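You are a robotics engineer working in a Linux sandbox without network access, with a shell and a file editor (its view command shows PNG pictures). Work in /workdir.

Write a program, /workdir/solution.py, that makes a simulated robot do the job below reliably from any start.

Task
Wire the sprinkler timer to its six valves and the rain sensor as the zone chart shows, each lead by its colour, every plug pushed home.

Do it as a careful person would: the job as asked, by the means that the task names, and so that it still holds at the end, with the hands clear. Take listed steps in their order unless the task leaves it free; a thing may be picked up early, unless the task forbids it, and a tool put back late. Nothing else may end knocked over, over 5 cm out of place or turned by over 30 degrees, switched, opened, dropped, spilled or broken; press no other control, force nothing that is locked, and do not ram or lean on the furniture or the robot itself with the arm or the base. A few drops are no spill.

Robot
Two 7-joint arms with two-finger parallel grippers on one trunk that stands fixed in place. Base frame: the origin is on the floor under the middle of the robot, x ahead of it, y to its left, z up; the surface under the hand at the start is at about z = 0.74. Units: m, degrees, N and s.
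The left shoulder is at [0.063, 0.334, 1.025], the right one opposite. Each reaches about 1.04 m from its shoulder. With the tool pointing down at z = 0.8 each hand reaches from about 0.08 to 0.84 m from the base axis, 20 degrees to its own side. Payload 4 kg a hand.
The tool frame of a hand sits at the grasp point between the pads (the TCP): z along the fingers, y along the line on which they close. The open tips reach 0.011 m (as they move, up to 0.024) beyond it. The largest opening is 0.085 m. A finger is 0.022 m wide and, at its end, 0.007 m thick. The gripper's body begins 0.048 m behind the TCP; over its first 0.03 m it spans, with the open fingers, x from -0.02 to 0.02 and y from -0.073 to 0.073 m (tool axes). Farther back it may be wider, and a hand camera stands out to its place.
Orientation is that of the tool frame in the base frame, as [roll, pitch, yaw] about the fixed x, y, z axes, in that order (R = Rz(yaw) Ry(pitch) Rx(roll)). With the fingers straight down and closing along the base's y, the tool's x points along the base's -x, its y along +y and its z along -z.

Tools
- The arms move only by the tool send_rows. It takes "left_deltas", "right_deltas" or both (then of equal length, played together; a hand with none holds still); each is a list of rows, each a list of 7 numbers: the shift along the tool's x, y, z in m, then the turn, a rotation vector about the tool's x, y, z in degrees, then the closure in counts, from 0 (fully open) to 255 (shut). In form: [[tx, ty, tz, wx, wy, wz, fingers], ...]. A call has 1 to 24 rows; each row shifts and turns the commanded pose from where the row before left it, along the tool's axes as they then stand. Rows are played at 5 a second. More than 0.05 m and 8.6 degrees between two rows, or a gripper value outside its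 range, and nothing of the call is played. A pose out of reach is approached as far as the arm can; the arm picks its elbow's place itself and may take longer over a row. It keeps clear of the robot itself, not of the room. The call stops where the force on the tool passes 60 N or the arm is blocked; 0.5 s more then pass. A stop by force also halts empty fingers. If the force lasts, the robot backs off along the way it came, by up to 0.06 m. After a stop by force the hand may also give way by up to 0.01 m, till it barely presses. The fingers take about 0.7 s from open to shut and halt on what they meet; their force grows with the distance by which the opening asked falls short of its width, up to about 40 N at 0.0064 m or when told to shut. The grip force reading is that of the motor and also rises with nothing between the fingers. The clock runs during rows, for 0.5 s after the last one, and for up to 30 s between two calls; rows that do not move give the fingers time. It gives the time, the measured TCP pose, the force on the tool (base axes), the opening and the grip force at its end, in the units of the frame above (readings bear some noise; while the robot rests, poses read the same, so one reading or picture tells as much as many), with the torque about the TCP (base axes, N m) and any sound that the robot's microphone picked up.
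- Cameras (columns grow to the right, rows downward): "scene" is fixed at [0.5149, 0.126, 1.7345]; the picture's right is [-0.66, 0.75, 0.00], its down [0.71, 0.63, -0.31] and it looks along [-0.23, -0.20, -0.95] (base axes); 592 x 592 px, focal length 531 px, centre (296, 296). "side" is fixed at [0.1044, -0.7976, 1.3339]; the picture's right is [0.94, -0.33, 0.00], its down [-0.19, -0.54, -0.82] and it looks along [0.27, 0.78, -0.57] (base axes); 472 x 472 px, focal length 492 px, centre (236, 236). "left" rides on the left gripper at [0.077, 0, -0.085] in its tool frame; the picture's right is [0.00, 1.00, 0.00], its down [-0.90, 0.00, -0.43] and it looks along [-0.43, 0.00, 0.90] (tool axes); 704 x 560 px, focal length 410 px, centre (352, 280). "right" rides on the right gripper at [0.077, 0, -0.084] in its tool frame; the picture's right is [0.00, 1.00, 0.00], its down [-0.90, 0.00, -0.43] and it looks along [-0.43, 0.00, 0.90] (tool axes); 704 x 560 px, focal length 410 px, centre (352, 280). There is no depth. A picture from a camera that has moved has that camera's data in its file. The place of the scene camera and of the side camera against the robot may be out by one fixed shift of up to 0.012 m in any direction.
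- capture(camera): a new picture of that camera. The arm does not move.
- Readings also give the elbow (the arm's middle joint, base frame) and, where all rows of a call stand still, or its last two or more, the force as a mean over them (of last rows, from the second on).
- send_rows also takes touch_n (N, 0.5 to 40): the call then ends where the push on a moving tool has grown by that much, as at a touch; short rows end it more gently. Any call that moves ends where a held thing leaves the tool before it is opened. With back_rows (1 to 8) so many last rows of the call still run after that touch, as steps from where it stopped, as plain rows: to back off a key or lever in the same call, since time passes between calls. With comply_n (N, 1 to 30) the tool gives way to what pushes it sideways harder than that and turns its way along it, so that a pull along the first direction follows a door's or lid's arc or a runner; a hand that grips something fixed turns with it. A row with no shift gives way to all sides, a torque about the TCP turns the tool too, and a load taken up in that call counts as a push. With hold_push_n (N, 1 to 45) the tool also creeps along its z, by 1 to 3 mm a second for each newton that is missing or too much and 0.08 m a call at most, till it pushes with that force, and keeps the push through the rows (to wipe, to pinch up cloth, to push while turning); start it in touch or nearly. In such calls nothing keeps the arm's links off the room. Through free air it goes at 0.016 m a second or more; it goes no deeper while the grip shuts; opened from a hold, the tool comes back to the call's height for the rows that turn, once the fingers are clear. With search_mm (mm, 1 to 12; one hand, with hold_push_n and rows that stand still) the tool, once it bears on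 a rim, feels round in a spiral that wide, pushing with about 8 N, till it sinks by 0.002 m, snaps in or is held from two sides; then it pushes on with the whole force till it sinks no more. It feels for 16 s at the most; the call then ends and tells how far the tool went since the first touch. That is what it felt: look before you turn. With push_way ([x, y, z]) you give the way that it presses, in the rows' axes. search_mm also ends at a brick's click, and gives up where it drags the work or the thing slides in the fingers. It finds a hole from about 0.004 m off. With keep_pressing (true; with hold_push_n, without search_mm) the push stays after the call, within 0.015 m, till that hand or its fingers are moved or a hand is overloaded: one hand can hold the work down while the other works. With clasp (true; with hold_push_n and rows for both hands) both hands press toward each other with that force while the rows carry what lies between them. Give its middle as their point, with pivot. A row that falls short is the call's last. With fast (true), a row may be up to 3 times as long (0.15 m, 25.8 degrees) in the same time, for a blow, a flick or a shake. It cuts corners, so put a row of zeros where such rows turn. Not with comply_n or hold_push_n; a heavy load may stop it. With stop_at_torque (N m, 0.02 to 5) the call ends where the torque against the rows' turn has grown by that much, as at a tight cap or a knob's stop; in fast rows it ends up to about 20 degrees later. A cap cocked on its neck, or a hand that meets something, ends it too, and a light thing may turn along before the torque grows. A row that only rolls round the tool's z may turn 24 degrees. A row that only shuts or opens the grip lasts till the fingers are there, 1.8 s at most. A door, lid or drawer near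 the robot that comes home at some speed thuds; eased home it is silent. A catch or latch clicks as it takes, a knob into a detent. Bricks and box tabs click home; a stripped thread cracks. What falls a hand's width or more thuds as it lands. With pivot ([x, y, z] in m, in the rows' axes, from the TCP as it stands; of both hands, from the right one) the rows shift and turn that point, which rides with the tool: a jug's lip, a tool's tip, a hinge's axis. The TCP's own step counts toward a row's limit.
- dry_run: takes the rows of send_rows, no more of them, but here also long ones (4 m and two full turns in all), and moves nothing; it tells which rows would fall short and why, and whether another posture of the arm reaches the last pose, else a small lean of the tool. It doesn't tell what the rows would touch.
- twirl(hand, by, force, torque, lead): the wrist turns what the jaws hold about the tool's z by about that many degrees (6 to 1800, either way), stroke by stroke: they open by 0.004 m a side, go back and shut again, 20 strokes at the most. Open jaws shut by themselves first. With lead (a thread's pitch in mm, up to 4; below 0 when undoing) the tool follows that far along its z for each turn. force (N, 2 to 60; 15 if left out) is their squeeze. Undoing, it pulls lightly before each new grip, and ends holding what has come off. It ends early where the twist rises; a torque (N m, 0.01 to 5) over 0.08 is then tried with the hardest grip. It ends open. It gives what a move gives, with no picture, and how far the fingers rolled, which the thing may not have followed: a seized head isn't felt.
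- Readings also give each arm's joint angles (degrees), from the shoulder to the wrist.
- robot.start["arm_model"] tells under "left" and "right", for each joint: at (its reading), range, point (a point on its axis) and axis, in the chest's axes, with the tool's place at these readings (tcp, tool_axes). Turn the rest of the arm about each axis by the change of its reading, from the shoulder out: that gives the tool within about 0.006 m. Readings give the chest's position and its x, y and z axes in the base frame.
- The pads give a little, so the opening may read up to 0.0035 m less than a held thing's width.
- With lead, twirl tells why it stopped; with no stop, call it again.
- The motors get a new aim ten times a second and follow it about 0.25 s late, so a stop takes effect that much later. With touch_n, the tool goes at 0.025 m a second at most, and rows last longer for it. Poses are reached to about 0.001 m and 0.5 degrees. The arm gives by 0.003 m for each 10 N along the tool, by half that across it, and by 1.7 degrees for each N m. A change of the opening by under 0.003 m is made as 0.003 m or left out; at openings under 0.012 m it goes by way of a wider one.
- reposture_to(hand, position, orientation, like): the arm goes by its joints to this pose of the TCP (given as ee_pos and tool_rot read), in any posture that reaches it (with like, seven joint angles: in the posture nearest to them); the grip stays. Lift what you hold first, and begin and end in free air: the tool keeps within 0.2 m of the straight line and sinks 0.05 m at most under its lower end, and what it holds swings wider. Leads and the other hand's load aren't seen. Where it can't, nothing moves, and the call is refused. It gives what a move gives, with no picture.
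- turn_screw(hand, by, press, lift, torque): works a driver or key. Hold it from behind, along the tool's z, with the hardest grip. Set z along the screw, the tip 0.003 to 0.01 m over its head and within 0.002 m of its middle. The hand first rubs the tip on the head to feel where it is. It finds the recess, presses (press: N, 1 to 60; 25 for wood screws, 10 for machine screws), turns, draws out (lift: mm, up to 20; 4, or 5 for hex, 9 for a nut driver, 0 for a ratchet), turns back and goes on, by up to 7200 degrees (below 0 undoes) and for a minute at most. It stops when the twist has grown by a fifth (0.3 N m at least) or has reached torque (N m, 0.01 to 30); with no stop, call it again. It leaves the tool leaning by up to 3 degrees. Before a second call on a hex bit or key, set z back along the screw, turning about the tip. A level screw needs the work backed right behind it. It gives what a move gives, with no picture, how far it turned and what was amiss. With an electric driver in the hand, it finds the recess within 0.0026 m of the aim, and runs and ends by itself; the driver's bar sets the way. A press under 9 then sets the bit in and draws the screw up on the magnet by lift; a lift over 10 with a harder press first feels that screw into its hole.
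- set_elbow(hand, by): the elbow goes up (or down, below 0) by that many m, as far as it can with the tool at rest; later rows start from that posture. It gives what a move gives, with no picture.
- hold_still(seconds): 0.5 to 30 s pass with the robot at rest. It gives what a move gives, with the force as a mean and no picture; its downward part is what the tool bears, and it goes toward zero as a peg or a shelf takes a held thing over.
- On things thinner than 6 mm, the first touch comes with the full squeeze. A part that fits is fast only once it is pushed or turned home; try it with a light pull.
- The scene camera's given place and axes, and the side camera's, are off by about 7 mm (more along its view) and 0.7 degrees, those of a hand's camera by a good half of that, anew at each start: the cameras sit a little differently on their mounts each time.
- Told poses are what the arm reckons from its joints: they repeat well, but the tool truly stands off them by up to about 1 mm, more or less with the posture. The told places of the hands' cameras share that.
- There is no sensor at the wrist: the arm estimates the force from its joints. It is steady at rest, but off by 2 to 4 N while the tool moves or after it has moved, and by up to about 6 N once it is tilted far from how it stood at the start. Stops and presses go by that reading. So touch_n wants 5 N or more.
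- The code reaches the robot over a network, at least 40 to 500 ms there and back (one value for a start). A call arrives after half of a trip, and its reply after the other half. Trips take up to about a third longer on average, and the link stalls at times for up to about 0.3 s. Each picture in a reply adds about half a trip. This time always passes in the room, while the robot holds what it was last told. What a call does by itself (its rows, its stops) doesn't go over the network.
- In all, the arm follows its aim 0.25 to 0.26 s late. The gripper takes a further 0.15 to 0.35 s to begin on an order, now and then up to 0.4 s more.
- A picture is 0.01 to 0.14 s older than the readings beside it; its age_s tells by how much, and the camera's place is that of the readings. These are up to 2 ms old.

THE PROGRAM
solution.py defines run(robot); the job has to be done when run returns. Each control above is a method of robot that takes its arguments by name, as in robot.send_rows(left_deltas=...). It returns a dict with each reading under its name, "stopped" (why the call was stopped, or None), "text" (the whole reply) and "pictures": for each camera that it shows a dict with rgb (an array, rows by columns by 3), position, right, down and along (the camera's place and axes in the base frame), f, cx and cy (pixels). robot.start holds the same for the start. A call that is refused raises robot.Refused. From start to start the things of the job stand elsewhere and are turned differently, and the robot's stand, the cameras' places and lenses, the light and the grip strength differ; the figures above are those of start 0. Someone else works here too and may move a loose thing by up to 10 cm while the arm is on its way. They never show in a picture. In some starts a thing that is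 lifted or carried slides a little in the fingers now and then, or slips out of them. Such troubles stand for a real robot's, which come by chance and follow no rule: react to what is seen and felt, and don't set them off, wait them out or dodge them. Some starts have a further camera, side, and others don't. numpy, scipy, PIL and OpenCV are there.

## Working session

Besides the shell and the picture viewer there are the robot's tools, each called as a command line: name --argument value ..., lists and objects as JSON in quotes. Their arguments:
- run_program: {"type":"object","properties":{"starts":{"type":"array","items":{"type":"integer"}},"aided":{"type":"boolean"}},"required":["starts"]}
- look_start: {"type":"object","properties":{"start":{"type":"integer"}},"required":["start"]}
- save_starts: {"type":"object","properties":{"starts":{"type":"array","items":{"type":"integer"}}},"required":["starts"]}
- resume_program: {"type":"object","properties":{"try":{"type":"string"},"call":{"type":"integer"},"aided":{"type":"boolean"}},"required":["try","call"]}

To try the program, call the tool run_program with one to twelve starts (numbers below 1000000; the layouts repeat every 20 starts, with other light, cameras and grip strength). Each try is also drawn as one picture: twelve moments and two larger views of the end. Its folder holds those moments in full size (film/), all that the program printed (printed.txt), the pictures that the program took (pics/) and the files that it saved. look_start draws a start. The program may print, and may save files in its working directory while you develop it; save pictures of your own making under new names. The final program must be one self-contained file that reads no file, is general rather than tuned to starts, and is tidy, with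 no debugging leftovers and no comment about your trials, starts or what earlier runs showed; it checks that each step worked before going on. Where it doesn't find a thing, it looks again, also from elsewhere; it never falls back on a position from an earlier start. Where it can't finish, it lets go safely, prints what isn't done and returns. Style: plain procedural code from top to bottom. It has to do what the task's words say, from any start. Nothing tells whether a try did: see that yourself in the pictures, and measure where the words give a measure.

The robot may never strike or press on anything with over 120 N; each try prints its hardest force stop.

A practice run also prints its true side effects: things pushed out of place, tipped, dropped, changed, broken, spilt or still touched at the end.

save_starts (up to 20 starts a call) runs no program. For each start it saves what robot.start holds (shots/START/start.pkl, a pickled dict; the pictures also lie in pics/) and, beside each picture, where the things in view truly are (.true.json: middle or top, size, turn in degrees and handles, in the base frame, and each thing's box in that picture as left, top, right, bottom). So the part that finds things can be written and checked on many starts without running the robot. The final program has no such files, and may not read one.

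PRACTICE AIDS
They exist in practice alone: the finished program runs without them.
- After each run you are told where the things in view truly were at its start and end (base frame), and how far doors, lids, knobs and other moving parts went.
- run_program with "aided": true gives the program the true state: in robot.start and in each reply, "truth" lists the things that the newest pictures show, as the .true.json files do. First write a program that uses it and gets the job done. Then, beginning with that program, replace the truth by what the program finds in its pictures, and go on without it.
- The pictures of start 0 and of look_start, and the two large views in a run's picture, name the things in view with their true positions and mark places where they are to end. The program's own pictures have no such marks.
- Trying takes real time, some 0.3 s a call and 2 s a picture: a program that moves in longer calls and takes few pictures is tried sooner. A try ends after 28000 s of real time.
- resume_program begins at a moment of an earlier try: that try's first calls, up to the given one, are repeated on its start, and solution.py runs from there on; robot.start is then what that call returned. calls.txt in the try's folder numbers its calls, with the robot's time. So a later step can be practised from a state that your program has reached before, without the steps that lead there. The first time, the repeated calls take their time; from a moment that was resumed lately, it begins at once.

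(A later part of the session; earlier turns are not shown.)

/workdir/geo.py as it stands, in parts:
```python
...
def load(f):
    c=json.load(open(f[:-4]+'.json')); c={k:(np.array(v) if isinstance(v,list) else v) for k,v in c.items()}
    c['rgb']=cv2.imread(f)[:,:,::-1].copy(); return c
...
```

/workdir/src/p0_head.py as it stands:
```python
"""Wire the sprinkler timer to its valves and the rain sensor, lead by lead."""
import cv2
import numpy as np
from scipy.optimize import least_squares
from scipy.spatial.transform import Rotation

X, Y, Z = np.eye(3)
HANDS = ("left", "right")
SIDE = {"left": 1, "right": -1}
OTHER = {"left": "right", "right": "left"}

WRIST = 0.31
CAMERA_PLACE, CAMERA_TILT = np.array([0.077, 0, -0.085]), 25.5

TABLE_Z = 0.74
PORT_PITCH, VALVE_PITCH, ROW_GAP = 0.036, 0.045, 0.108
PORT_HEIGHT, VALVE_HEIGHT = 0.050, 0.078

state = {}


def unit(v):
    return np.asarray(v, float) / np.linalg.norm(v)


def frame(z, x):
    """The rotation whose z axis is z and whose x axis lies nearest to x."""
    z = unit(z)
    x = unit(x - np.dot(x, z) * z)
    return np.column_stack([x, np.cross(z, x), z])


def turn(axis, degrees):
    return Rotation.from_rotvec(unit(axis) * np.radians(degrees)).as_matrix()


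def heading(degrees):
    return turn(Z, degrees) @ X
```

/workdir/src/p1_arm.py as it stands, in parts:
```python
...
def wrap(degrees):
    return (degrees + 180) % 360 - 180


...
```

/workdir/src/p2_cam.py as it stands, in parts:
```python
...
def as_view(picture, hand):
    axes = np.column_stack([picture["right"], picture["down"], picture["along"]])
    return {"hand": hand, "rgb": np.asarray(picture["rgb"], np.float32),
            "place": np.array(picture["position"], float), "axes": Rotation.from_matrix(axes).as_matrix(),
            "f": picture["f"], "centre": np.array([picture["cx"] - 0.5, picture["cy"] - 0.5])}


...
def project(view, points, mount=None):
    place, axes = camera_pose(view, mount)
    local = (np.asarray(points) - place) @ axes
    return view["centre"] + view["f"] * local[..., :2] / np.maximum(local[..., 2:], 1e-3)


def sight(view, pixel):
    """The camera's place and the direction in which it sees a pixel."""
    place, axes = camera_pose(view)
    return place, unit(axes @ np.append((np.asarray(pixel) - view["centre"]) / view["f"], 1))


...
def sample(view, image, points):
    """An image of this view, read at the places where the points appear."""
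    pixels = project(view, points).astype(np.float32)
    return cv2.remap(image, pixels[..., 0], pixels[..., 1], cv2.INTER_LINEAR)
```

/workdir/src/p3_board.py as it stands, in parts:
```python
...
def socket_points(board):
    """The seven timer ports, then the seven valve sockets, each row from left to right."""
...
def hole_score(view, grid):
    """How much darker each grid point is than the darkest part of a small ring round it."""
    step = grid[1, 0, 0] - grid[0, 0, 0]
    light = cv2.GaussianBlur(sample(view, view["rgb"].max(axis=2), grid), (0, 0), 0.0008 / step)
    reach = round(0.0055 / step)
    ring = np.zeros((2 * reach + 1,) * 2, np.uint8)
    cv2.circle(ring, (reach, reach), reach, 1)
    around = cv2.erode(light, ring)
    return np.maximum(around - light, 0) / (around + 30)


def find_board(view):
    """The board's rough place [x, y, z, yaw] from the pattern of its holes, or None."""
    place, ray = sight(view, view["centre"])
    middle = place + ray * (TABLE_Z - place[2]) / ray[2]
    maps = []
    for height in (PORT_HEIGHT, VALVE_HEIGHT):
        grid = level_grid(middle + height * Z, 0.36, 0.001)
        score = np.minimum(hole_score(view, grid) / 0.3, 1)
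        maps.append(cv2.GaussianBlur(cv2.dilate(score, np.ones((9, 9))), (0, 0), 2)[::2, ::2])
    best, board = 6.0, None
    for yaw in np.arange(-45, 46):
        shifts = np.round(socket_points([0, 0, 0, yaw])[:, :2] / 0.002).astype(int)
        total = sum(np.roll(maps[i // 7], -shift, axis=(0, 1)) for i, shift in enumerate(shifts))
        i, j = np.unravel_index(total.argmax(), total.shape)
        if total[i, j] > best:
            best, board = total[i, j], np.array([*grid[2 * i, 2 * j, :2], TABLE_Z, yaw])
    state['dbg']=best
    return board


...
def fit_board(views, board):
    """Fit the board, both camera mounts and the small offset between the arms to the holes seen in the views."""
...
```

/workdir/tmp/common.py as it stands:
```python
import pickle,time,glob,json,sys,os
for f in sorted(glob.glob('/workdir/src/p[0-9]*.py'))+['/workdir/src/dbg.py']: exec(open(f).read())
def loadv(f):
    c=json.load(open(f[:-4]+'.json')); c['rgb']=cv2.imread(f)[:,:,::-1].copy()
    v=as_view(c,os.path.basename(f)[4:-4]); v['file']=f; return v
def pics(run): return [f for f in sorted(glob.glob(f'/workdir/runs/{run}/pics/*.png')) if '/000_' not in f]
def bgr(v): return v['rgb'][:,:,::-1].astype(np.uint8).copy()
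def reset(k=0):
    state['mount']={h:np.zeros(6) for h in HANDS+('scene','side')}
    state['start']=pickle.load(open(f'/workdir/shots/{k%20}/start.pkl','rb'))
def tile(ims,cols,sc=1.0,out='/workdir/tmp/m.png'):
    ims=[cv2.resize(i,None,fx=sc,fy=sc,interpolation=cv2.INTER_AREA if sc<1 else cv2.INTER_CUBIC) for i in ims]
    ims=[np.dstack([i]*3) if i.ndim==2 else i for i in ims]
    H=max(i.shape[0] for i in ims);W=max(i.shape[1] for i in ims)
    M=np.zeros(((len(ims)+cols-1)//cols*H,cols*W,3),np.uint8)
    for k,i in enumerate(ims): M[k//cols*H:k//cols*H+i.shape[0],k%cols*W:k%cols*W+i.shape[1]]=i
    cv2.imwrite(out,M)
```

```bash
cd /workdir && python - <<'EOF'
s=open('src/p2_cam.py').read()
s=s.replace('''    return {"hand": hand, "rgb": np.asarray(picture["rgb"], np.float32),
''','''    rgb = np.asarray(picture["rgb"], np.float32)
    return {"hand": hand, "rgb": rgb, "light": rgb.max(axis=2),
''')
open('src/p2_cam.py','w').write(s)
s=open('src/p3_board.py').read()
s=s.replace('view["rgb"].max(axis=2)','view["light"]').replace("    state['dbg']=best\n","")
open('src/p3_board.py','w').write(s)
EOF
cat > src/p4_colour.py <<'EOF'

# ---------------------------------------------------------------- colours and the chart

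def hsv(rgb, hand):
    """Hue, saturation and brightness after white balance."""
    return np.moveaxis(cv2.cvtColor(np.float32(rgb / state["white"][hand]), cv2.COLOR_RGB2HSV), 2, 0)


def read_caps(views):
    """Balance each camera on the timer's white top, then take the hue and saturation of the seven valve caps."""
    ring = np.array([heading(angle) for angle in range(0, 360, 15)])
    tops, caps = {hand: [] for hand in HANDS}, []
    for view in views:
        points = socket_points(state["board"][view["hand"]])[:, None]
        tops[view["hand"]].extend(sample(view, view["rgb"], points[:7] + 0.006 * ring).reshape(-1, 3))
        caps.append(np.median(sample(view, view["rgb"], points[7:] + 0.009 * ring), axis=1))
    state["white"] = {}
    for hand in HANDS:
        top = np.array([rgb for rgb in tops[hand] if rgb.min() > 40])
        top = top[top.max(axis=1) <= max(248, np.percentile(top.max(axis=1), 10))]
        state["white"][hand] = 255 * np.median(top / top.max(axis=1, keepdims=True), axis=0)
    hue, saturation, _ = np.concatenate([hsv(cap[None], view["hand"]) for cap, view in zip(caps, views)], axis=1)
    chroma = saturation * np.exp(1j * np.radians(hue))
    chroma = np.median(chroma.real, axis=0) + 1j * np.median(chroma.imag, axis=0)
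    state["colours"] = list(zip(np.degrees(np.angle(chroma)), np.abs(chroma)))


def is_white(valve):
    return state["colours"][valve][1] < 0.2


def likeness(view, valve):
    """For each pixel, from 0 to 1, how well it matches the colour of this valve's cap."""
    def soft(margin):
        return np.clip(0.5 + margin, 0, 1)

    hue, saturation, value = hsv(cv2.GaussianBlur(view["rgb"], (0, 0), 0.7), view["hand"])
    if is_white(valve):
        return soft((0.17 - saturation) / 0.08) * soft((value / np.percentile(value, 75) - 0.7) / 0.2)
    cap_hue, cap_saturation = state["colours"][valve]
    gap = min(abs(wrap(cap_hue - state["colours"][i][0])) for i in range(7) if i != valve and not is_white(i))
    width = min(18, 0.5 * gap)
    return np.float32(soft((width - np.abs(wrap(hue - cap_hue))) / 5) * soft((value - 0.1) / 0.05)
                      * soft((saturation - 0.7 * cap_saturation) / 0.15))


def find_bar(view, valve):
    """Middle and direction, in pixels, of the chart's bar in this valve's colour, or None."""
    mask = cv2.morphologyEx(np.uint8(likeness(view, valve) > 0.4), cv2.MORPH_OPEN, np.ones((4, 4)))
    board = state["board"][view["hand"]]
    bars = []
    for outline in cv2.findContours(mask, cv2.RETR_EXTERNAL, cv2.CHAIN_APPROX_NONE)[0]:
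        middle, size, angle = cv2.minAreaRect(outline)
        place, ray = sight(view, middle)
        behind = (place + ray * (TABLE_Z - place[2]) / min(ray[2], -0.01) - board[:3]) @ heading(board[3])
        if max(size) > max(40, 3.5 * min(size)) and behind > ROW_GAP:
            bars.append((cv2.contourArea(outline), middle, angle + 90 * (size[1] > size[0])))
    return max(bars)[1:] if bars else None


def read_chart(view):
    """For the ports from left to right, the valve whose colour the chart shows in that row; None if unclear."""
    whites = [valve for valve in range(7) if is_white(valve)]
    bars = {valve: find_bar(view, valve) for valve in range(7) if valve not in whites}
    if len(whites) > 1 or None in bars.values():
        return None
    angles = np.array([angle for _, angle in bars.values()])
    slant = np.angle(np.exp(2j * np.radians(angles)).sum()) / 2
    down = np.array([-np.sin(slant), np.cos(slant)])
    down *= -np.sign(down @ (Z @ view["axes"])[:2])
    order = sorted(bars, key=lambda valve: down @ bars[valve][0])
    gaps = np.diff([down @ bars[valve][0] for valve in order])
    gaps = gaps / np.median(gaps)
    wide = np.flatnonzero(gaps > 1.5)
    if np.abs(wrap(2 * (angles - np.degrees(slant)))).max() > 20 or np.abs(gaps - gaps.round().clip(1, 2)).max() > 0.3:
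        return None
    if len(wide) > len(whites):
        return None
    white_row = wide[0] + 1 if len(wide) else len(order)
    return order[:white_row] + whites + order[white_row:]

EOF
cat > src/p5_plug.py <<'EOF'

# ---------------------------------------------------------------- finding plugs

def plug_pattern():
    """Points of a plug's outline as (along the pin, across, weight): inside counts for, outside against."""
    inside = [(a, b) for a in (-10, -6, -2, 2, 6, 10) for b in (-4.5, 0, 4.5)]
    inside += [(a, 0) for a in (-15, -19, -23, -27, -31)]
    outside = [(a, b) for a in (-9, -3, 3, 9) for b in (-11, 11)]
    outside += [(a, b) for a in (-26, -21, -17, 17, 21) for b in (-6.5, 6.5)] + [(28, -2), (28, 2)]
    return np.array([(a / 1000, b / 1000, 1 / len(inside)) for a, b in inside]
                    + [(a / 1000, b / 1000, -1 / len(outside)) for a, b in outside])


def plug_score(view, centres, pin):
    """For each centre, up to 1, how well a plug there with its pin along this direction fits the view."""
    along, across, weight = plug_pattern().T
    sideways = np.cross(pin, centres - view["place"])
    sideways /= np.linalg.norm(sideways, axis=1, keepdims=True)
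    points = centres[:, None] + along[:, None] * pin + across[:, None] * sideways[:, None]
    return np.concatenate([sample(view, view["match"], points[i:i + 20000]) @ weight
                           for i in range(0, len(points), 20000)])


def mark_colour(view, valve, distance):
    """Store with the view how well each pixel matches a lead's colour, blurred by 1 mm at this distance."""
    view["match"] = cv2.GaussianBlur(likeness(view, valve), (0, 0), 0.001 * view["f"] / distance)
    return view


def box_grid(middle, half, step):
    ticks = [np.arange(-round(reach / step), round(reach / step) + 1) * step for reach in half]
    return middle + np.stack(np.meshgrid(*ticks, indexing="ij"), axis=-1).reshape(-1, 3)


def best_plug(views, centres, pins):
    """Score, centre and pin direction of the candidate that fits all the views best."""
    centres = centres[np.min([sample(view, view["match"], centres[:, None][i:i + 20000])[:, 0] if 0 else
                              read_at(view, centres) for view in views for i in [0]], axis=0) > 0.5]
    if not len(centres):
        return 0, None, None
    scores = np.array([np.mean([plug_score(view, centres, pin) for view in views], axis=0) for pin in pins])
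    i, j = np.unravel_index(scores.argmax(), scores.shape)
    return scores[i, j], centres[j], pins[i]

EOF
python - <<'EOF'
s=open('/workdir/src/p5_plug.py').read()
a=s.index('    centres = centres[np.min'); b=s.index('    if not len(centres)')
s=s[:a]+'''    for view in views:
        centres = centres[match_at(view, centres) > 0.5]
'''+s[b:]
s=s.replace('''    return np.concatenate([sample(view, view["match"], points[i:i + 20000]) @ weight
                           for i in range(0, len(points), 20000)])
''','''    return match_at(view, points) @ weight
''')
s=s.replace('''def plug_score(''','''def match_at(view, points):
    return map_coordinates(view["match"], np.moveaxis(project(view, points), -1, 0)[::-1], order=1)


def plug_score(''')
s+='''
def lying_plugs(view, middle, half):
    """Up to two plugs that lie within a square in this view, as (score, centre, pin direction)."""
    centres = box_grid(middle, (half, half, 0), 0.002)
    for step in (-0.003 * X, 0.003 * X, -0.003 * Y, 0.003 * Y):
        centres = centres[match_at(view, centres + step) > 0.5]
    for step in (X, Y):
        centres = centres[np.minimum(match_at(view, centres + 0.025 * step), match_at(view, centres - 0.025 * step)) < 2]
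    found = []
    for _ in range(2):
        score, centre, pin = best_plug([view], centres, [heading(angle) for angle in range(0, 360, 8)])
        if score < 0.6:
            break
        found.append((score, centre, pin))
        centres = centres[np.linalg.norm(centres - centre, axis=1) > 0.014]
    return found

'''
s=s.replace('''    for step in (X, Y):
        centres = centres[np.minimum(match_at(view, centres + 0.025 * step), match_at(view, centres - 0.025 * step)) < 2]
''','')
open('/workdir/src/p5_plug.py','w').write(s)
s=open('/workdir/src/p0_head.py').read()
s=s.replace('from scipy.optimize','from scipy.ndimage import map_coordinates\nfrom scipy.optimize')
open('/workdir/src/p0_head.py','w').write(s)
EOF
cat > tmp/t4.py <<'EOF'
exec(open('/workdir/tmp/common.py').read())
NM=['red','green','yellow','blue','orange','purple','white']
ims=[]
for k in (0,9,10,17):
    reset(k)
    vs=[loadv(f) for f in pics(f'009_start{k}')]
    b=find_board(vs[0]); t=time.time()
    print(k,fit_board(vs,b),time.time()-t)
    read_caps([vs[i] for i in (0,2,3,4,6,7,8)]); print(np.round(state['colours'],2).T,state['white'])
    print(read_chart(vs[1]))
    T=json.load(open(f'shots/{k}/pics/000_scene.true.json')); T=T if isinstance(T,list) else T['things']
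    for v in (vs[5],vs[9],vs[2]):
        for c in range(7):
            t=time.time()
            mark_colour(v,c,0.35)
            if k==9 and v is vs[5] or (k==10 and v is vs[9]): ims.append((v['match']*255).astype(np.uint8))
            for sc,ce,pin in lying_plugs(v,np.array([0.42,b[1]+(0.3 if v['hand']=='left' else -0.3),0.7555]),0.25):
                e=[np.array(x['centre'])-ce for x in T if x['name']==NM[c]+' plug']
                print('   ',v['file'][-13:],NM[c],round(sc,2),ce,round(np.degrees(np.arctan2(pin[1],pin[0]))),(min(e,key=np.linalg.norm)*1000).round(1) if e else '',round(time.time()-t,2))
tile(ims,5,0.42)
EOF
python tmp/t4.py
```

```text
0 True 0.5822837352752686
[[   1.8   136.58   53.43 -135.52   21.65  -93.73 -127.79]
 [   0.67    0.53    0.65    0.65    0.65    0.53    0.02]] {'left': array([252.3404, 255.    , 241.8625], dtype=float32), 'right': array([255.    , 251.7741, 238.5919], dtype=float32)}
[1, 4, 0, 5, 2, 3, 6]
    /025_left.png red 0.96 [0.37   0.1407 0.7555] -88 [-1.  -2.7 -0.5] 0.07
    /025_left.png red 0.96 [0.406  0.1407 0.7555] -88 [-1.  -2.7 -0.5] 0.07
    /025_left.png green 0.62 [ 0.356  -0.0293  0.7555] -128 [  54.  -298.7   -0.5] 0.02
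    /025_left.png yellow 0.98 [0.302  0.1387 0.7555] -88 [-1.  -0.7 -0.5] 0.04
    /025_left.png yellow 0.98 [0.338  0.1387 0.7555] -88 [-1.  -0.7 -0.5] 0.04
    /025_left.png blue 0.97 [0.542  0.1407 0.7555] -88  0.03
    /025_left.png blue 0.96 [0.506  0.1407 0.7555] -88  0.03
    /025_left.png white 0.99 [0.474  0.1387 0.7555] -88 [-1.   0.3 -0.5] 0.87
    /025_left.png white 0.99 [0.438  0.1387 0.7555] -88 [-1.  -0.7 -0.5] 0.87
    043_right.png green 0.82 [ 0.408  -0.3273  0.7555] 96 [ 2.  -0.7 -0.5] 0.03
    043_right.png green 0.82 [ 0.444  -0.3253  0.7555] 96 [ 2.  -0.7 -0.5] 0.03
    043_right.png orange 0.88 [ 0.376  -0.3293  0.7555] 96 [ 2.  -0.7 -0.5] 0.06
    043_right.png orange 0.86 [ 0.34   -0.3313  0.7555] 96 [ 2.   0.3 -0.5] 0.06
    043_right.png purple 0.91 [ 0.514  -0.3213  0.7555] 88  0.04
    043_right.png purple 0.91 [ 0.476  -0.3253  0.7555] 96  0.04
    043_right.png white 0.74 [ 0.4    -0.1633  0.7555] 104 [ 37.  301.3  -0.5] 0.7
    043_right.png white 0.74 [ 0.636  -0.1633  0.7555] 72 [-163.   302.3   -0.5] 0.7
    /013_left.png red 0.9 [0.37   0.1387 0.7555] -88 [-1.  -0.7 -0.5] 0.08
    /013_left.png red 0.9 [0.406  0.1387 0.7555] -88 [-1.  -0.7 -0.5] 0.08
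    /013_left.png green 0.64 [0.356  0.0247 0.7555] -56 [  54.  -352.7   -0.5] 0.05
    /013_left.png green 0.63 [0.362  0.0487 0.7555] 96 [  48.  -376.7   -0.5] 0.05
    /013_left.png yellow 0.9 [0.302  0.1387 0.7555] -88 [-1.  -0.7 -0.5] 0.11
    /013_left.png yellow 0.9 [0.336  0.1407 0.7555] -96 [ 1.  -2.7 -0.5] 0.11
    /013_left.png blue 0.91 [0.542  0.1387 0.7555] -88  0.03
    /013_left.png blue 0.89 [0.506  0.1387 0.7555] -88  0.03
    /013_left.png white 0.92 [0.474  0.1407 0.7555] -88 [-1.  -1.7 -0.5] 0.73
    /013_left.png white 0.92 [0.438  0.1407 0.7555] -88 [-1.  -2.7 -0.5] 0.73
9 True 0.5827689170837402
[[   0.01  137.08   46.89 -135.49   18.56  -95.6  -126.43]
 [   0.71    0.56    0.76    0.68    0.74    0.53    0.02]] {'left': array([244.753 , 255.    , 248.2248], dtype=float32), 'right': array([244.1263, 255.    , 253.2514], dtype=float32)}
[1, 4, 0, 5, 2, 3, 6]
    /025_left.png red 0.96 [0.308  0.1005 0.7555] -88 [ 0.  -0.5 -0.5] 0.06
    /025_left.png red 0.96 [0.344  0.1025 0.7555] -88 [ 0.  -0.5 -0.5] 0.06
    /025_left.png green 0.72 [ 0.304  -0.0635  0.7555] 40 [  50.  -309.5   -0.5] 0.02
    /025_left.png yellow 0.99 [0.276  0.0985 0.7555] -88 [ 0.  -0.5 -0.5] 0.04
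    /025_left.png yellow 0.99 [0.24   0.0965 0.7555] -88 [ 0.  -0.5 -0.5] 0.04
    /025_left.png blue 0.95 [0.478  0.1105 0.7555] -88  0.03
    /025_left.png blue 0.93 [0.444  0.1065 0.7555] -88  0.03
    /025_left.png white 0.98 [0.412  0.1045 0.7555] -88 [ 0.   1.5 -0.5] 0.57
    /025_left.png white 0.97 [0.376  0.1025 0.7555] -88 [ 0.   1.5 -0.5] 0.57
    043_right.png green 0.79 [ 0.354  -0.3715  0.7555] 96 [ 0.  -1.5 -0.5] 0.03
    043_right.png green 0.79 [ 0.39   -0.3695  0.7555] 96 [ 0.  -2.5 -0.5] 0.03
    043_right.png orange 0.98 [ 0.322  -0.3735  0.7555] 96 [ 0.  -1.5 -0.5] 0.04
    043_right.png orange 0.96 [ 0.286  -0.3755  0.7555] 96 [ 0.  -0.5 -0.5] 0.04
    043_right.png purple 0.91 [ 0.422  -0.3695  0.7555] 96  0.03
    043_right.png purple 0.91 [ 0.458  -0.3675  0.7555] 96  0.03
    043_right.png white 0.8 [ 0.64   -0.3895  0.7555] -104 [-228.   495.5   -0.5] 0.59
    043_right.png white 0.76 [ 0.45   -0.2095  0.7555] 88 [-38.  315.5  -0.5] 0.59
    /013_left.png red 0.88 [0.344  0.1025 0.7555] -88 [ 0.  -0.5 -0.5] 0.08
    /013_left.png red 0.74 [0.308  0.1025 0.7555] 104 [ 0.  -2.5 -0.5] 0.08
    /013_left.png green 0.63 [0.31   0.0165 0.7555] 96 [  44.  -389.5   -0.5] 0.05
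    /013_left.png green 0.62 [ 0.3    -0.0075  0.7555] -64 [  54.  -365.5   -0.5] 0.05
    /013_left.png yellow 0.9 [0.24   0.0965 0.7555] -88 [ 0.  -0.5 -0.5] 0.11
    /013_left.png yellow 0.87 [0.276  0.0985 0.7555] -88 [ 0.  -0.5 -0.5] 0.11
    /013_left.png blue 0.9 [0.478  0.1085 0.7555] -88  0.03
    /013_left.png blue 0.87 [0.444  0.1065 0.7555] -88  0.03
    /013_left.png white 0.89 [0.412  0.1065 0.7555] -88 [ 0.  -0.5 -0.5] 0.88
    /013_left.png white 0.88 [0.376  0.1045 0.7555] -88 [ 0.  -0.5 -0.5] 0.88
10 True 0.5732417106628418
[[   1.16  136.15   51.19 -135.65   20.53  -93.28 -135.68]
 [   0.69    0.54    0.61    0.63    0.61    0.51    0.04]] {'left': array([209.9475, 244.451 , 255.    ], dtype=float32), 'right': array([255.    , 252.1808, 236.325 ], dtype=float32)}
[1, 4, 0, 5, 2, 3, 6]
    /025_left.png red 0.94 [0.352  0.1507 0.7555] -88 [-3.  -1.7 -0.5] 0.06
    /025_left.png red 0.92 [0.386  0.1487 0.7555] -96 [-1.   0.3 -0.5] 0.06
    /025_left.png green 0.64 [ 0.38   -0.0053  0.7555] -168 [   5.  -305.7   -0.5] 0.02
    /025_left.png yellow 0.97 [0.318  0.1507 0.7555] -96 [-1.  -1.7 -0.5] 0.04
    /025_left.png yellow 0.97 [0.282  0.1507 0.7555] -96 [-1.  -0.7 -0.5] 0.04
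    /025_left.png blue 0.94 [0.522  0.1487 0.7555] -88  0.03
    /025_left.png blue 0.9 [0.486  0.1487 0.7555] -88  0.03
    /025_left.png white 0.96 [0.418  0.1467 0.7555] -88 [-1.   1.3 -0.5] 0.78
    /025_left.png white 0.96 [0.454  0.1467 0.7555] -88 [-1.   1.3 -0.5] 0.78
    043_right.png green 0.8 [ 0.386  -0.3113  0.7555] 80 [-1.   0.3 -0.5] 0.03
    043_right.png green 0.78 [ 0.422  -0.3173  0.7555] 80 [-1.   1.3 -0.5] 0.03
    043_right.png orange 0.82 [ 0.32   -0.3033  0.7555] 80 [-3.   1.3 -0.5] 0.08
    043_right.png orange 0.71 [ 0.356  -0.3073  0.7555] 80 [-3.   1.3 -0.5] 0.08
    043_right.png purple 0.92 [ 0.49   -0.3253  0.7555] 80  0.03
    043_right.png purple 0.92 [ 0.454  -0.3213  0.7555] 80  0.03
    043_right.png white 0.78 [ 0.424  -0.1513  0.7555] 104 [ -7.  299.3  -0.5] 0.43
    043_right.png white 0.77 [ 0.478  -0.1473  0.7555] -168 [-25.  295.3  -0.5] 0.43
    /013_left.png red 0.85 [0.35   0.1487 0.7555] -96 [-1.   0.3 -0.5] 0.09
    /013_left.png red 0.75 [0.386  0.1487 0.7555] 88 [-1.   0.3 -0.5] 0.09
    /013_left.png green 0.65 [0.384  0.0687 0.7555] 96 [   1.  -379.7   -0.5] 0.05
    /013_left.png green 0.63 [0.374  0.0447 0.7555] -64 [  11.  -355.7   -0.5] 0.05
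    /013_left.png yellow 0.89 [0.282  0.1487 0.7555] -96 [-1.   1.3 -0.5] 0.13
    /013_left.png yellow 0.89 [0.318  0.1507 0.7555] -96 [-1.  -1.7 -0.5] 0.13
    /013_left.png blue 0.9 [0.522  0.1467 0.7555] -88  0.03
    /013_left.png blue 0.89 [0.486  0.1467 0.7555] -88  0.03
    /013_left.png white 0.91 [0.454  0.1487 0.7555] -88 [-1.  -0.7 -0.5] 0.71
    /013_left.png white 0.9 [0.418  0.1527 0.7555] -88 [-1.  -4.7 -0.5] 0.71
17 True 0.5855615139007568
[[   0.01  135.83   47.51 -135.06   19.04  -94.49 -125.1 ]
 [   0.7     0.54    0.72    0.68    0.71    0.53    0.03]] {'left': array([255.    , 246.7188, 239.0733], dtype=float32), 'right': array([252.0424, 255.    , 250.5777], dtype=float32)}
[1, 4, 0, 5, 2, 3, 6]
    /025_left.png red 0.94 [0.318  0.2051 0.7555] -96 [ 0.  -0.1 -0.5] 0.06
    /025_left.png red 0.91 [0.354  0.2051 0.7555] -96 [ 0.  -1.1 -0.5] 0.06
    /025_left.png yellow 0.98 [0.25   0.2091 0.7555] -96 [ 0.  -1.1 -0.5] 0.04
    /025_left.png yellow 0.98 [0.286  0.2071 0.7555] -96 [ 0.  -0.1 -0.5] 0.04
    /025_left.png blue 0.94 [0.49   0.1971 0.7555] -88  0.03
    /025_left.png blue 0.92 [0.454  0.1991 0.7555] -88  0.03
    /025_left.png white 0.94 [0.386  0.2011 0.7555] -88 [ 0.   0.9 -0.5] 0.91
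    /025_left.png white 0.93 [0.422  0.1991 0.7555] -88 [ 0.   1.9 -0.5] 0.91
    043_right.png green 0.88 [ 0.35   -0.2729  0.7555] 88 [-2.   0.9 -0.5] 0.03
    043_right.png green 0.86 [ 0.386  -0.2729  0.7555] 88 [-2.  -0.1 -0.5] 0.03
    043_right.png orange 0.94 [ 0.282  -0.2729  0.7555] 88 [-2.   0.9 -0.5] 0.05
    043_right.png orange 0.93 [ 0.318  -0.2729  0.7555] 88 [-2.   0.9 -0.5] 0.05
    043_right.png purple 0.95 [ 0.454  -0.2729  0.7555] 88  0.05
    043_right.png purple 0.94 [ 0.418  -0.2729  0.7555] 88  0.05
    043_right.png white 0.79 [ 0.352  -0.0969  0.7555] 96 [ 34.  298.9  -0.5] 0.77
    043_right.png white 0.76 [ 0.352  -0.1229  0.7555] -96 [ 34.  324.9  -0.5] 0.77
    /013_left.png red 0.9 [0.318  0.2051 0.7555] -96 [ 0.  -0.1 -0.5] 0.08
    /013_left.png red 0.87 [0.354  0.2031 0.7555] -96 [ 0.   0.9 -0.5] 0.08
    /013_left.png green 0.61 [0.308  0.0811 0.7555] -104 [  40.  -353.1   -0.5] 0.05
    /013_left.png yellow 0.88 [0.286  0.2071 0.7555] -96 [ 0.  -0.1 -0.5] 0.11
    /013_left.png yellow 0.86 [0.25   0.2071 0.7555] -96 [ 0.   0.9 -0.5] 0.11
    /013_left.png blue 0.87 [0.49   0.1971 0.7555] -96  0.06
    /013_left.png blue 0.85 [0.454  0.1991 0.7555] -96  0.06
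    /013_left.png white 0.89 [0.422  0.2031 0.7555] -96 [ 0.  -2.1 -0.5] 0.99
    /013_left.png white 0.88 [0.386  0.2051 0.7555] -96 [ 0.  -3.1 -0.5] 0.99
```

View /workdir/tmp/m.png

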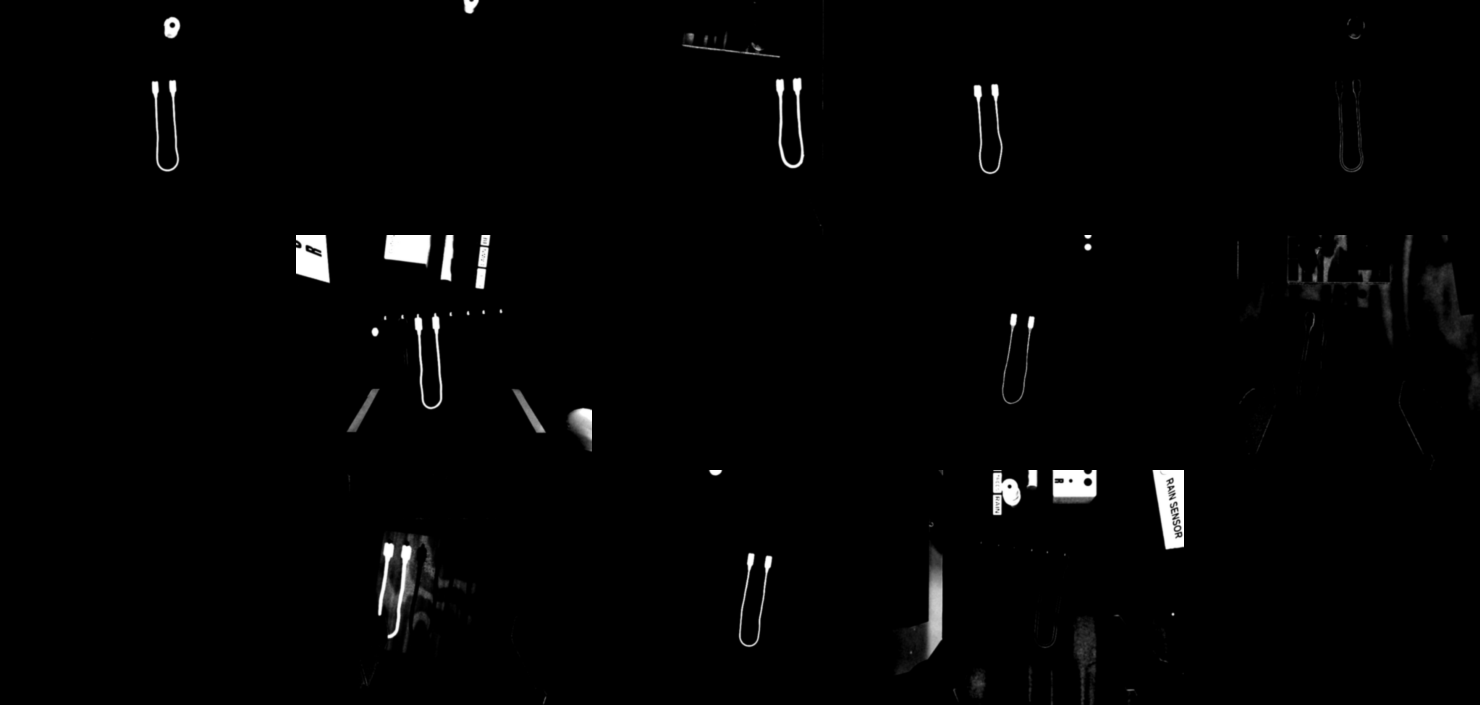

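```bash
cd /workdir && python - <<'EOF'
s=open('src/p4_colour.py').read()
s=s.replace('''    chroma = saturation * np.exp(1j * np.radians(hue))
    chroma = np.median(chroma.real, axis=0) + 1j * np.median(chroma.imag, axis=0)
    state["colours"] = list(zip(np.degrees(np.angle(chroma)), np.abs(chroma)))
''','''    purest = np.argsort(saturation, axis=0)[len(views) // 2:]
    chroma = np.take_along_axis(saturation * np.exp(1j * np.radians(hue)), purest, axis=0)
    chroma = np.median(chroma.real, axis=0) + 1j * np.median(chroma.imag, axis=0)
    state["colours"] = list(zip(np.degrees(np.angle(chroma)), np.abs(chroma)))
''').replace('0.7 * cap_saturation','0.68 * cap_saturation')
open('src/p4_colour.py','w').write(s)
s=open('src/p5_plug.py').read()
s=s[:s.index('def lying_plugs')]+'''def cable_score(view, centre, pin):
    """Up to 1, how well a thin line of the lead's colour runs on from the back of a lying plug."""
    best = 0
    for bend in range(-12, 13):
        ways = np.array([turn(Z, bend * step) @ -pin for step in range(12)])
        line = centre - 0.022 * pin - 0.003 * Z + np.cumsum(0.004 * ways, axis=0)
        beside = 0.006 * np.cross(Z, ways)
        flanks = np.maximum(match_at(view, line + beside), match_at(view, line - beside))
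        best = max(best, np.mean(match_at(view, line) - flanks))
    return best


def lying_plugs(view, middle, half):
    """The plugs that lie within a square in this view, best first, as (score, centre, pin direction)."""
    centres = box_grid(middle, (half, half, 0), 0.002)
    for step in (X, -X, Y, -Y):
        centres = centres[match_at(view, centres + 0.003 * step) > 0.5]
    if not len(centres):
        return []
    pins = np.array([heading(angle) for angle in range(0, 360, 10)])
    scores = np.array([plug_score(view, centres, pin) for pin in pins])
    found = []
    while scores.max() > 0.55 and len(found) < 12:
        i, j = np.unravel_index(scores.argmax(), scores.shape)
        near = np.linalg.norm(centres - centres[j], axis=1) < 0.014
        options = []
        for pin in (pins[i], -pins[i]):
            score, centre, pin = best_plug([view], box_grid(centres[j], (0.004, 0.004, 0), 0.001),
                                           [turn(Z, angle) @ pin for angle in range(-12, 13, 3)])
            options.append(((2 * score + cable_score(view, centre, pin)) / 3, centre, pin))
        found.append(max(options, key=lambda option: option[0]))
        scores[:, near] = 0
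    return sorted([plug for plug in found if plug[0] > 0.6], key=lambda plug: -plug[0])[:2]

'''
open('src/p5_plug.py','w').write(s)
EOF
python tmp/t4.py | cut -c1-110 | awk 'NR<=200' | grep -v "013_left"
```

```text
0 True 0.5689051151275635
[[   1.41  135.38   49.41 -135.46   20.27  -93.38 -108.12]
 [   0.77    0.59    0.76    0.68    0.74    0.54    0.02]] {'left': array([252.3404, 255.    , 241.8625], dty
[1, 4, 0, 5, 2, 3, 6]
    /025_left.png red 0.93 [0.37   0.1397 0.7555] -90 [-1.  -1.7 -0.5] 0.1
    /025_left.png red 0.93 [0.406  0.1407 0.7555] -90 [-1.  -2.7 -0.5] 0.1
    /025_left.png yellow 0.98 [0.302  0.1397 0.7555] -90 [-1.  -1.7 -0.5] 0.08
    /025_left.png yellow 0.98 [0.338  0.1397 0.7555] -90 [-1.  -1.7 -0.5] 0.08
    /025_left.png blue 0.92 [0.542  0.1397 0.7555] -90  0.05
    /025_left.png blue 0.83 [0.506  0.1397 0.7555] -87  0.05
    /025_left.png white 0.99 [0.474  0.1387 0.7555] -90 [-1.   0.3 -0.5] 0.48
    /025_left.png white 0.95 [0.438  0.1387 0.7555] -90 [-1.  -0.7 -0.5] 0.48
    043_right.png green 0.77 [ 0.445  -0.3263  0.7555] 93 [ 1.   0.3 -0.5] 0.05
    043_right.png green 0.71 [ 0.409  -0.3283  0.7555] 93 [ 1.   0.3 -0.5] 0.05
    043_right.png orange 0.97 [ 0.341  -0.3323  0.7555] 93 [ 1.   1.3 -0.5] 0.08
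    043_right.png orange 0.95 [ 0.377  -0.3303  0.7555] 93 [ 1.   0.3 -0.5] 0.08
    043_right.png purple 0.91 [ 0.513  -0.3223  0.7555] 93  0.06
    043_right.png purple 0.89 [ 0.477  -0.3243  0.7555] 93  0.06
9 True 0.5609254837036133
[[   1.33  136.2    46.42 -134.87   19.    -95.01   26.47]
 [   0.78    0.6     0.8     0.7     0.75    0.55    0.06]] {'left': array([244.753 , 255.    , 248.2248], dty
[1, 4, 0, 5, 2, 3, 6]
    /025_left.png red 0.95 [0.344  0.1025 0.7555] -87 [ 0.  -0.5 -0.5] 0.08
    /025_left.png red 0.95 [0.308  0.0995 0.7555] -87 [ 0.   0.5 -0.5] 0.08
    /025_left.png yellow 0.98 [0.276  0.0985 0.7555] -87 [ 0.  -0.5 -0.5] 0.08
    /025_left.png yellow 0.98 [0.24   0.0965 0.7555] -87 [ 0.  -0.5 -0.5] 0.08
    /025_left.png blue 0.94 [0.479  0.1095 0.7555] -87  0.05
    /025_left.png blue 0.87 [0.444  0.1075 0.7555] -84  0.05
    /025_left.png white 0.96 [0.411  0.1055 0.7555] -87 [ 1.   0.5 -0.5] 0.4
    /025_left.png white 0.94 [0.376  0.1025 0.7555] -87 [ 0.   1.5 -0.5] 0.4
    043_right.png green 0.73 [ 0.39   -0.3705  0.7555] 93 [ 0.  -1.5 -0.5] 0.05
    043_right.png green 0.71 [ 0.354  -0.3715  0.7555] 93 [ 0.  -1.5 -0.5] 0.05
    043_right.png orange 0.98 [ 0.322  -0.3735  0.7555] 93 [ 0.  -1.5 -0.5] 0.08
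    043_right.png orange 0.96 [ 0.287  -0.3755  0.7555] 90 [-1.  -0.5 -0.5] 0.08
    043_right.png purple 0.92 [ 0.458  -0.3675  0.7555] 93  0.05
    043_right.png purple 0.87 [ 0.422  -0.3685  0.7555] 93  0.05
10 True 0.5789794921875
[[   1.38  134.45   49.06 -135.6    20.59  -92.53 -134.25]
 [   0.78    0.61    0.77    0.69    0.69    0.54    0.06]] {'left': array([209.9475, 244.451 , 255.    ], dty
[1, 4, 0, 5, 2, 3, 6]
    /025_left.png red 0.95 [0.351  0.1497 0.7555] -90 [-2.  -0.7 -0.5] 0.08
    /025_left.png red 0.91 [0.387  0.1497 0.7555] -90 [-2.  -0.7 -0.5] 0.08
    /025_left.png yellow 0.96 [0.284  0.1507 0.7555] -90 [-3.  -0.7 -0.5] 0.08
    /025_left.png yellow 0.95 [0.319  0.1507 0.7555] -90 [-2.  -1.7 -0.5] 0.08
    /025_left.png blue 0.9 [0.487  0.1477 0.7555] -90  0.05
    /025_left.png blue 0.86 [0.522  0.1477 0.7555] -90  0.05
    /025_left.png white 0.98 [0.418  0.1477 0.7555] -90 [-1.   0.3 -0.5] 0.49
    /025_left.png white 0.97 [0.455  0.1467 0.7555] -90 [-2.   1.3 -0.5] 0.49
    043_right.png green 0.68 [ 0.386  -0.3113  0.7555] 83 [-1.   0.3 -0.5] 0.04
    043_right.png green 0.65 [ 0.422  -0.3163  0.7555] 83 [-1.   0.3 -0.5] 0.04
    043_right.png orange 0.95 [ 0.319  -0.3033  0.7555] 83 [-2.   1.3 -0.5] 0.1
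    043_right.png orange 0.86 [ 0.355  -0.3083  0.7555] 83 [-2.   2.3 -0.5] 0.1
    043_right.png purple 0.9 [ 0.489  -0.3253  0.7555] 83  0.05
    043_right.png purple 0.86 [ 0.453  -0.3213  0.7555] 83  0.05
17 True 0.5800876617431641
[[   1.4   135.     47.33 -134.49   18.97  -94.16 -123.35]
 [   0.8     0.62    0.85    0.69    0.73    0.55    0.03]] {'left': array([255.    , 246.7188, 239.0733], dty
[1, 4, 0, 5, 2, 3, 6]
    /025_left.png red 0.94 [0.318  0.2061 0.7555] -93 [ 0.  -1.1 -0.5] 0.08
    /025_left.png red 0.91 [0.354  0.2051 0.7555] -93 [ 0.  -1.1 -0.5] 0.08
    /025_left.png yellow 0.98 [0.286  0.2071 0.7555] -93 [ 0.  -0.1 -0.5] 0.08
    /025_left.png yellow 0.93 [0.251  0.2091 0.7555] -93 [-1.  -1.1 -0.5] 0.08
    /025_left.png blue 0.89 [0.49   0.1981 0.7555] -90  0.08
    /025_left.png blue 0.83 [0.454  0.2001 0.7555] -90  0.08
    /025_left.png white 0.95 [0.422  0.1991 0.7555] -93 [ 0.   1.9 -0.5] 0.54
    /025_left.png white 0.92 [0.386  0.2011 0.7555] -93 [ 0.   0.9 -0.5] 0.54
    043_right.png green 0.75 [ 0.386  -0.2739  0.7555] 90 [-2.   0.9 -0.5] 0.05
    043_right.png green 0.73 [ 0.35   -0.2729  0.7555] 90 [-2.   0.9 -0.5] 0.05
    043_right.png orange 0.95 [ 0.319  -0.2729  0.7555] 90 [-3.   0.9 -0.5] 0.08
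    043_right.png orange 0.92 [ 0.283  -0.2719  0.7555] 90 [-3.  -0.1 -0.5] 0.08
    043_right.png purple 0.92 [ 0.454  -0.2739  0.7555] 90  0.08
    043_right.png purple 0.88 [ 0.418  -0.2729  0.7555] 90  0.08
```

```bash
cd /workdir && python - <<'EOF'
s=open('src/p4_colour.py').read()
a=s.index('def hsv'); b=s.index('def find_bar')
s=s[:a]+'''def chroma(rgb, hand):
    """White-balanced colours as complex numbers: the angle is the hue, the length the saturation."""
    hue, saturation, _ = cv2.split(cv2.cvtColor(np.float32(rgb / state["white"][hand]), cv2.COLOR_RGB2HSV))
    return saturation * np.exp(1j * np.radians(hue))


def read_caps(views):
    """Balance each camera on the timer's white top, then take the colours of the seven valve caps."""
    ring = np.array([heading(angle) for angle in range(0, 360, 15)])
    tops, caps = {hand: [] for hand in HANDS}, []
    for view in views:
        points = socket_points(state["board"][view["hand"]])[:, None]
        tops[view["hand"]].extend(sample(view, view["rgb"], points[:7] + 0.006 * ring).reshape(-1, 3))
        caps.append(np.median(sample(view, view["rgb"], points[7:] + 0.009 * ring), axis=1))
    state["white"] = {}
    for hand in HANDS:
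        top = np.array([rgb for rgb in tops[hand] if rgb.min() > 40])
        top = top[top.max(axis=1) <= max(248, np.percentile(top.max(axis=1), 10))]
        state["white"][hand] = 255 * np.median(top / top.max(axis=1, keepdims=True), axis=0)
    colours = np.concatenate([chroma(cap[None], view["hand"]) for cap, view in zip(caps, views)])
    least_glare = np.take_along_axis(colours, np.argsort(np.abs(colours), axis=0)[len(views) // 2:], axis=0)
    colours = np.median(least_glare.real, axis=0) + 1j * np.median(least_glare.imag, axis=0)
    state["colours"] = np.where(np.abs(colours) < 0.2, 0, colours)


def is_white(valve):
    return state["colours"][valve] == 0


def likeness(view, valve):
    """For each pixel, from 0 to 1: is its colour nearer to this valve's cap than to other caps and the background?"""
    def distance(samples):
        return np.abs(palette[:, None] - np.ravel(samples)).min(axis=1)

    colours = chroma(cv2.GaussianBlur(view["rgb"], (0, 0), 0.7), view["hand"])
    index = np.int32(np.round(50 + 50 * colours.real) * 101 + np.round(50 + 50 * colours.imag))
    palette = (np.arange(-50, 51)[:, None] + 1j * np.arange(-50, 51)).ravel() / 50
    shades = np.outer(state["colours"], np.linspace(0.65, 1.15, 9))
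    own = distance(shades[valve])
    lit = np.clip((view["light"] - 25) / 15, 0, 1)
    common = palette[(np.bincount(index[lit > 0], minlength=len(palette)) > 0.002 * index.size)
                     & (own > (0.2 if is_white(valve) else 0.06))]
    rivals = distance(np.concatenate([np.delete(shades, valve, axis=0).ravel(), common]))
    if is_white(valve):
        lit = np.clip((view["light"] / np.percentile(view["light"], 75) - 0.6) / 0.2, 0, 1)
    return np.float32(np.clip(0.5 + (rivals - own) / 0.1, 0, 1)[index] * lit)


'''+s[b:]
open('src/p4_colour.py','w').write(s)
EOF
sed -i 's/print(np.round(state\[.colours.\],2).T,state\[.white.\])/print(np.angle(state["colours"],True).round(),abs(state["colours"]).round(2))/' tmp/t4.py
python tmp/t4.py | cut -c1-110 | awk 'NR<=200' | grep -v "013_left" | awk '{print $1,$2,$3,$4,$5,$6,$7,$8,$9,$10,$11,$12,$13,$14}' | grep -v "red\|blue"
```

```text
0 True 0.5632457733154297           
[ 1. 135. 49. -135. 20. -93. 0.] [0.77 0.59 0.76 0.68 0.74 0.54
[1, 4, 0, 5, 2, 3, 6]       
/025_left.png yellow 0.98 [0.302 0.1397 0.7555] -90 [-1. -1.7 -0.5] 0.09   
/025_left.png yellow 0.98 [0.338 0.1397 0.7555] -90 [-1. -1.7 -0.5] 0.09   
/025_left.png white 0.97 [0.474 0.1387 0.7555] -90 [-1. 0.3 -0.5] 0.48   
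/025_left.png white 0.93 [0.438 0.1387 0.7555] -90 [-1. -0.7 -0.5] 0.48   
043_right.png green 0.96 [ 0.445 -0.3263 0.7555] 93 [ 1. 0.3 -0.5] 0.09 
043_right.png green 0.91 [ 0.409 -0.3283 0.7555] 93 [ 1. 0.3 -0.5] 0.09 
043_right.png orange 0.95 [ 0.341 -0.3333 0.7555] 93 [ 1. 2.3 -0.5] 0.1 
043_right.png orange 0.94 [ 0.377 -0.3303 0.7555] 93 [ 1. 0.3 -0.5] 0.1 
043_right.png purple 0.97 [ 0.513 -0.3223 0.7555] 93 0.09     
043_right.png purple 0.94 [ 0.477 -0.3243 0.7555] 93 0.09     
9 True 0.568558931350708           
[ 1. 136. 46. -135. 19. -95. 0.] [0.78 0.6 0.8 0.7 0.75 0.55
[1, 4, 0, 5, 2, 3, 6]       
/025_left.png yellow 0.99 [0.276 0.0985 0.7555] -87 [ 0. -0.5 -0.5] 0.11  
/025_left.png yellow 0.98 [0.24 0.0965 0.7555] -87 [ 0. -0.5 -0.5] 0.11  
/025_left.png white 0.97 [0.412 0.1045 0.7555] -87 [ 0. 1.5 -0.5] 0.4  
/025_left.png white 0.92 [0.376 0.1025 0.7555] -87 [ 0. 1.5 -0.5] 0.4  
043_right.png green 0.96 [ 0.39 -0.3705 0.7555] 93 [ 0. -1.5 -0.5] 0.08 
043_right.png green 0.94 [ 0.354 -0.3715 0.7555] 93 [ 0. -1.5 -0.5] 0.08 
043_right.png orange 0.96 [ 0.322 -0.3735 0.7555] 93 [ 0. -1.5 -0.5] 0.1 
043_right.png orange 0.9 [ 0.287 -0.3755 0.7555] 93 [-1. -0.5 -0.5] 0.1  
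043_right.png purple 0.98 [ 0.458 -0.3675 0.7555] 93 0.07     
043_right.png purple 0.93 [ 0.422 -0.3685 0.7555] 93 0.07     
10 True 0.6095333099365234           
[ 1. 134. 49. -136. 21. -93. 0.] [0.78 0.61 0.77 0.69 0.69 0.54
[1, 4, 0, 5, 2, 3, 6]       
/025_left.png yellow 0.98 [0.283 0.1507 0.7555] -90 [-2. -0.7 -0.5] 0.07   
/025_left.png yellow 0.96 [0.319 0.1497 0.7555] -90 [-2. -0.7 -0.5] 0.07   
/025_left.png white 0.95 [0.419 0.1477 0.7555] -90 [-2. 0.3 -0.5] 0.56   
/025_left.png white 0.95 [0.455 0.1477 0.7555] -90 [-2. 0.3 -0.5] 0.56   
043_right.png green 0.94 [ 0.422 -0.3163 0.7555] 83 [-1. 0.3 -0.5] 0.07  
043_right.png green 0.93 [ 0.386 -0.3113 0.7555] 83 [-1. 0.3 -0.5] 0.07  
043_right.png orange 0.94 [ 0.319 -0.3033 0.7555] 83 [-2. 1.3 -0.5] 0.15  
043_right.png orange 0.88 [ 0.355 -0.3083 0.7555] 83 [-2. 2.3 -0.5] 0.15  
043_right.png purple 0.97 [ 0.489 -0.3253 0.7555] 83 0.09     
043_right.png purple 0.94 [ 0.453 -0.3203 0.7555] 83 0.09     
17 True 0.6178669929504395           
[ 1. 135. 47. -134. 19. -94. 0.] [0.8 0.62 0.85 0.69 0.73 0.55
[1, 4, 0, 5, 2, 3, 6]       
/025_left.png yellow 0.99 [0.286 0.2071 0.7555] -93 [ 0. -0.1 -0.5] 0.1  
/025_left.png yellow 0.98 [0.25 0.2091 0.7555] -93 [ 0. -1.1 -0.5] 0.1  
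/025_left.png white 0.93 [0.422 0.1991 0.7555] -93 [ 0. 1.9 -0.5] 0.6  
/025_left.png white 0.87 [0.386 0.2011 0.7555] -90 [ 0. 0.9 -0.5] 0.6  
043_right.png green 0.96 [ 0.386 -0.2729 0.7555] 90 [-2. -0.1 -0.5] 0.09  
043_right.png green 0.91 [ 0.35 -0.2719 0.7555] 90 [-2. -0.1 -0.5] 0.09  
043_right.png orange 0.91 [ 0.283 -0.2729 0.7555] 90 [-3. 0.9 -0.5] 0.11  
043_right.png orange 0.9 [ 0.318 -0.2739 0.7555] 93 [-2. 1.9 -0.5] 0.11  
043_right.png purple 0.94 [ 0.418 -0.2729 0.7555] 90 0.13     
043_right.png purple 0.94 [ 0.454 -0.2739 0.7555] 87 0.13     
```

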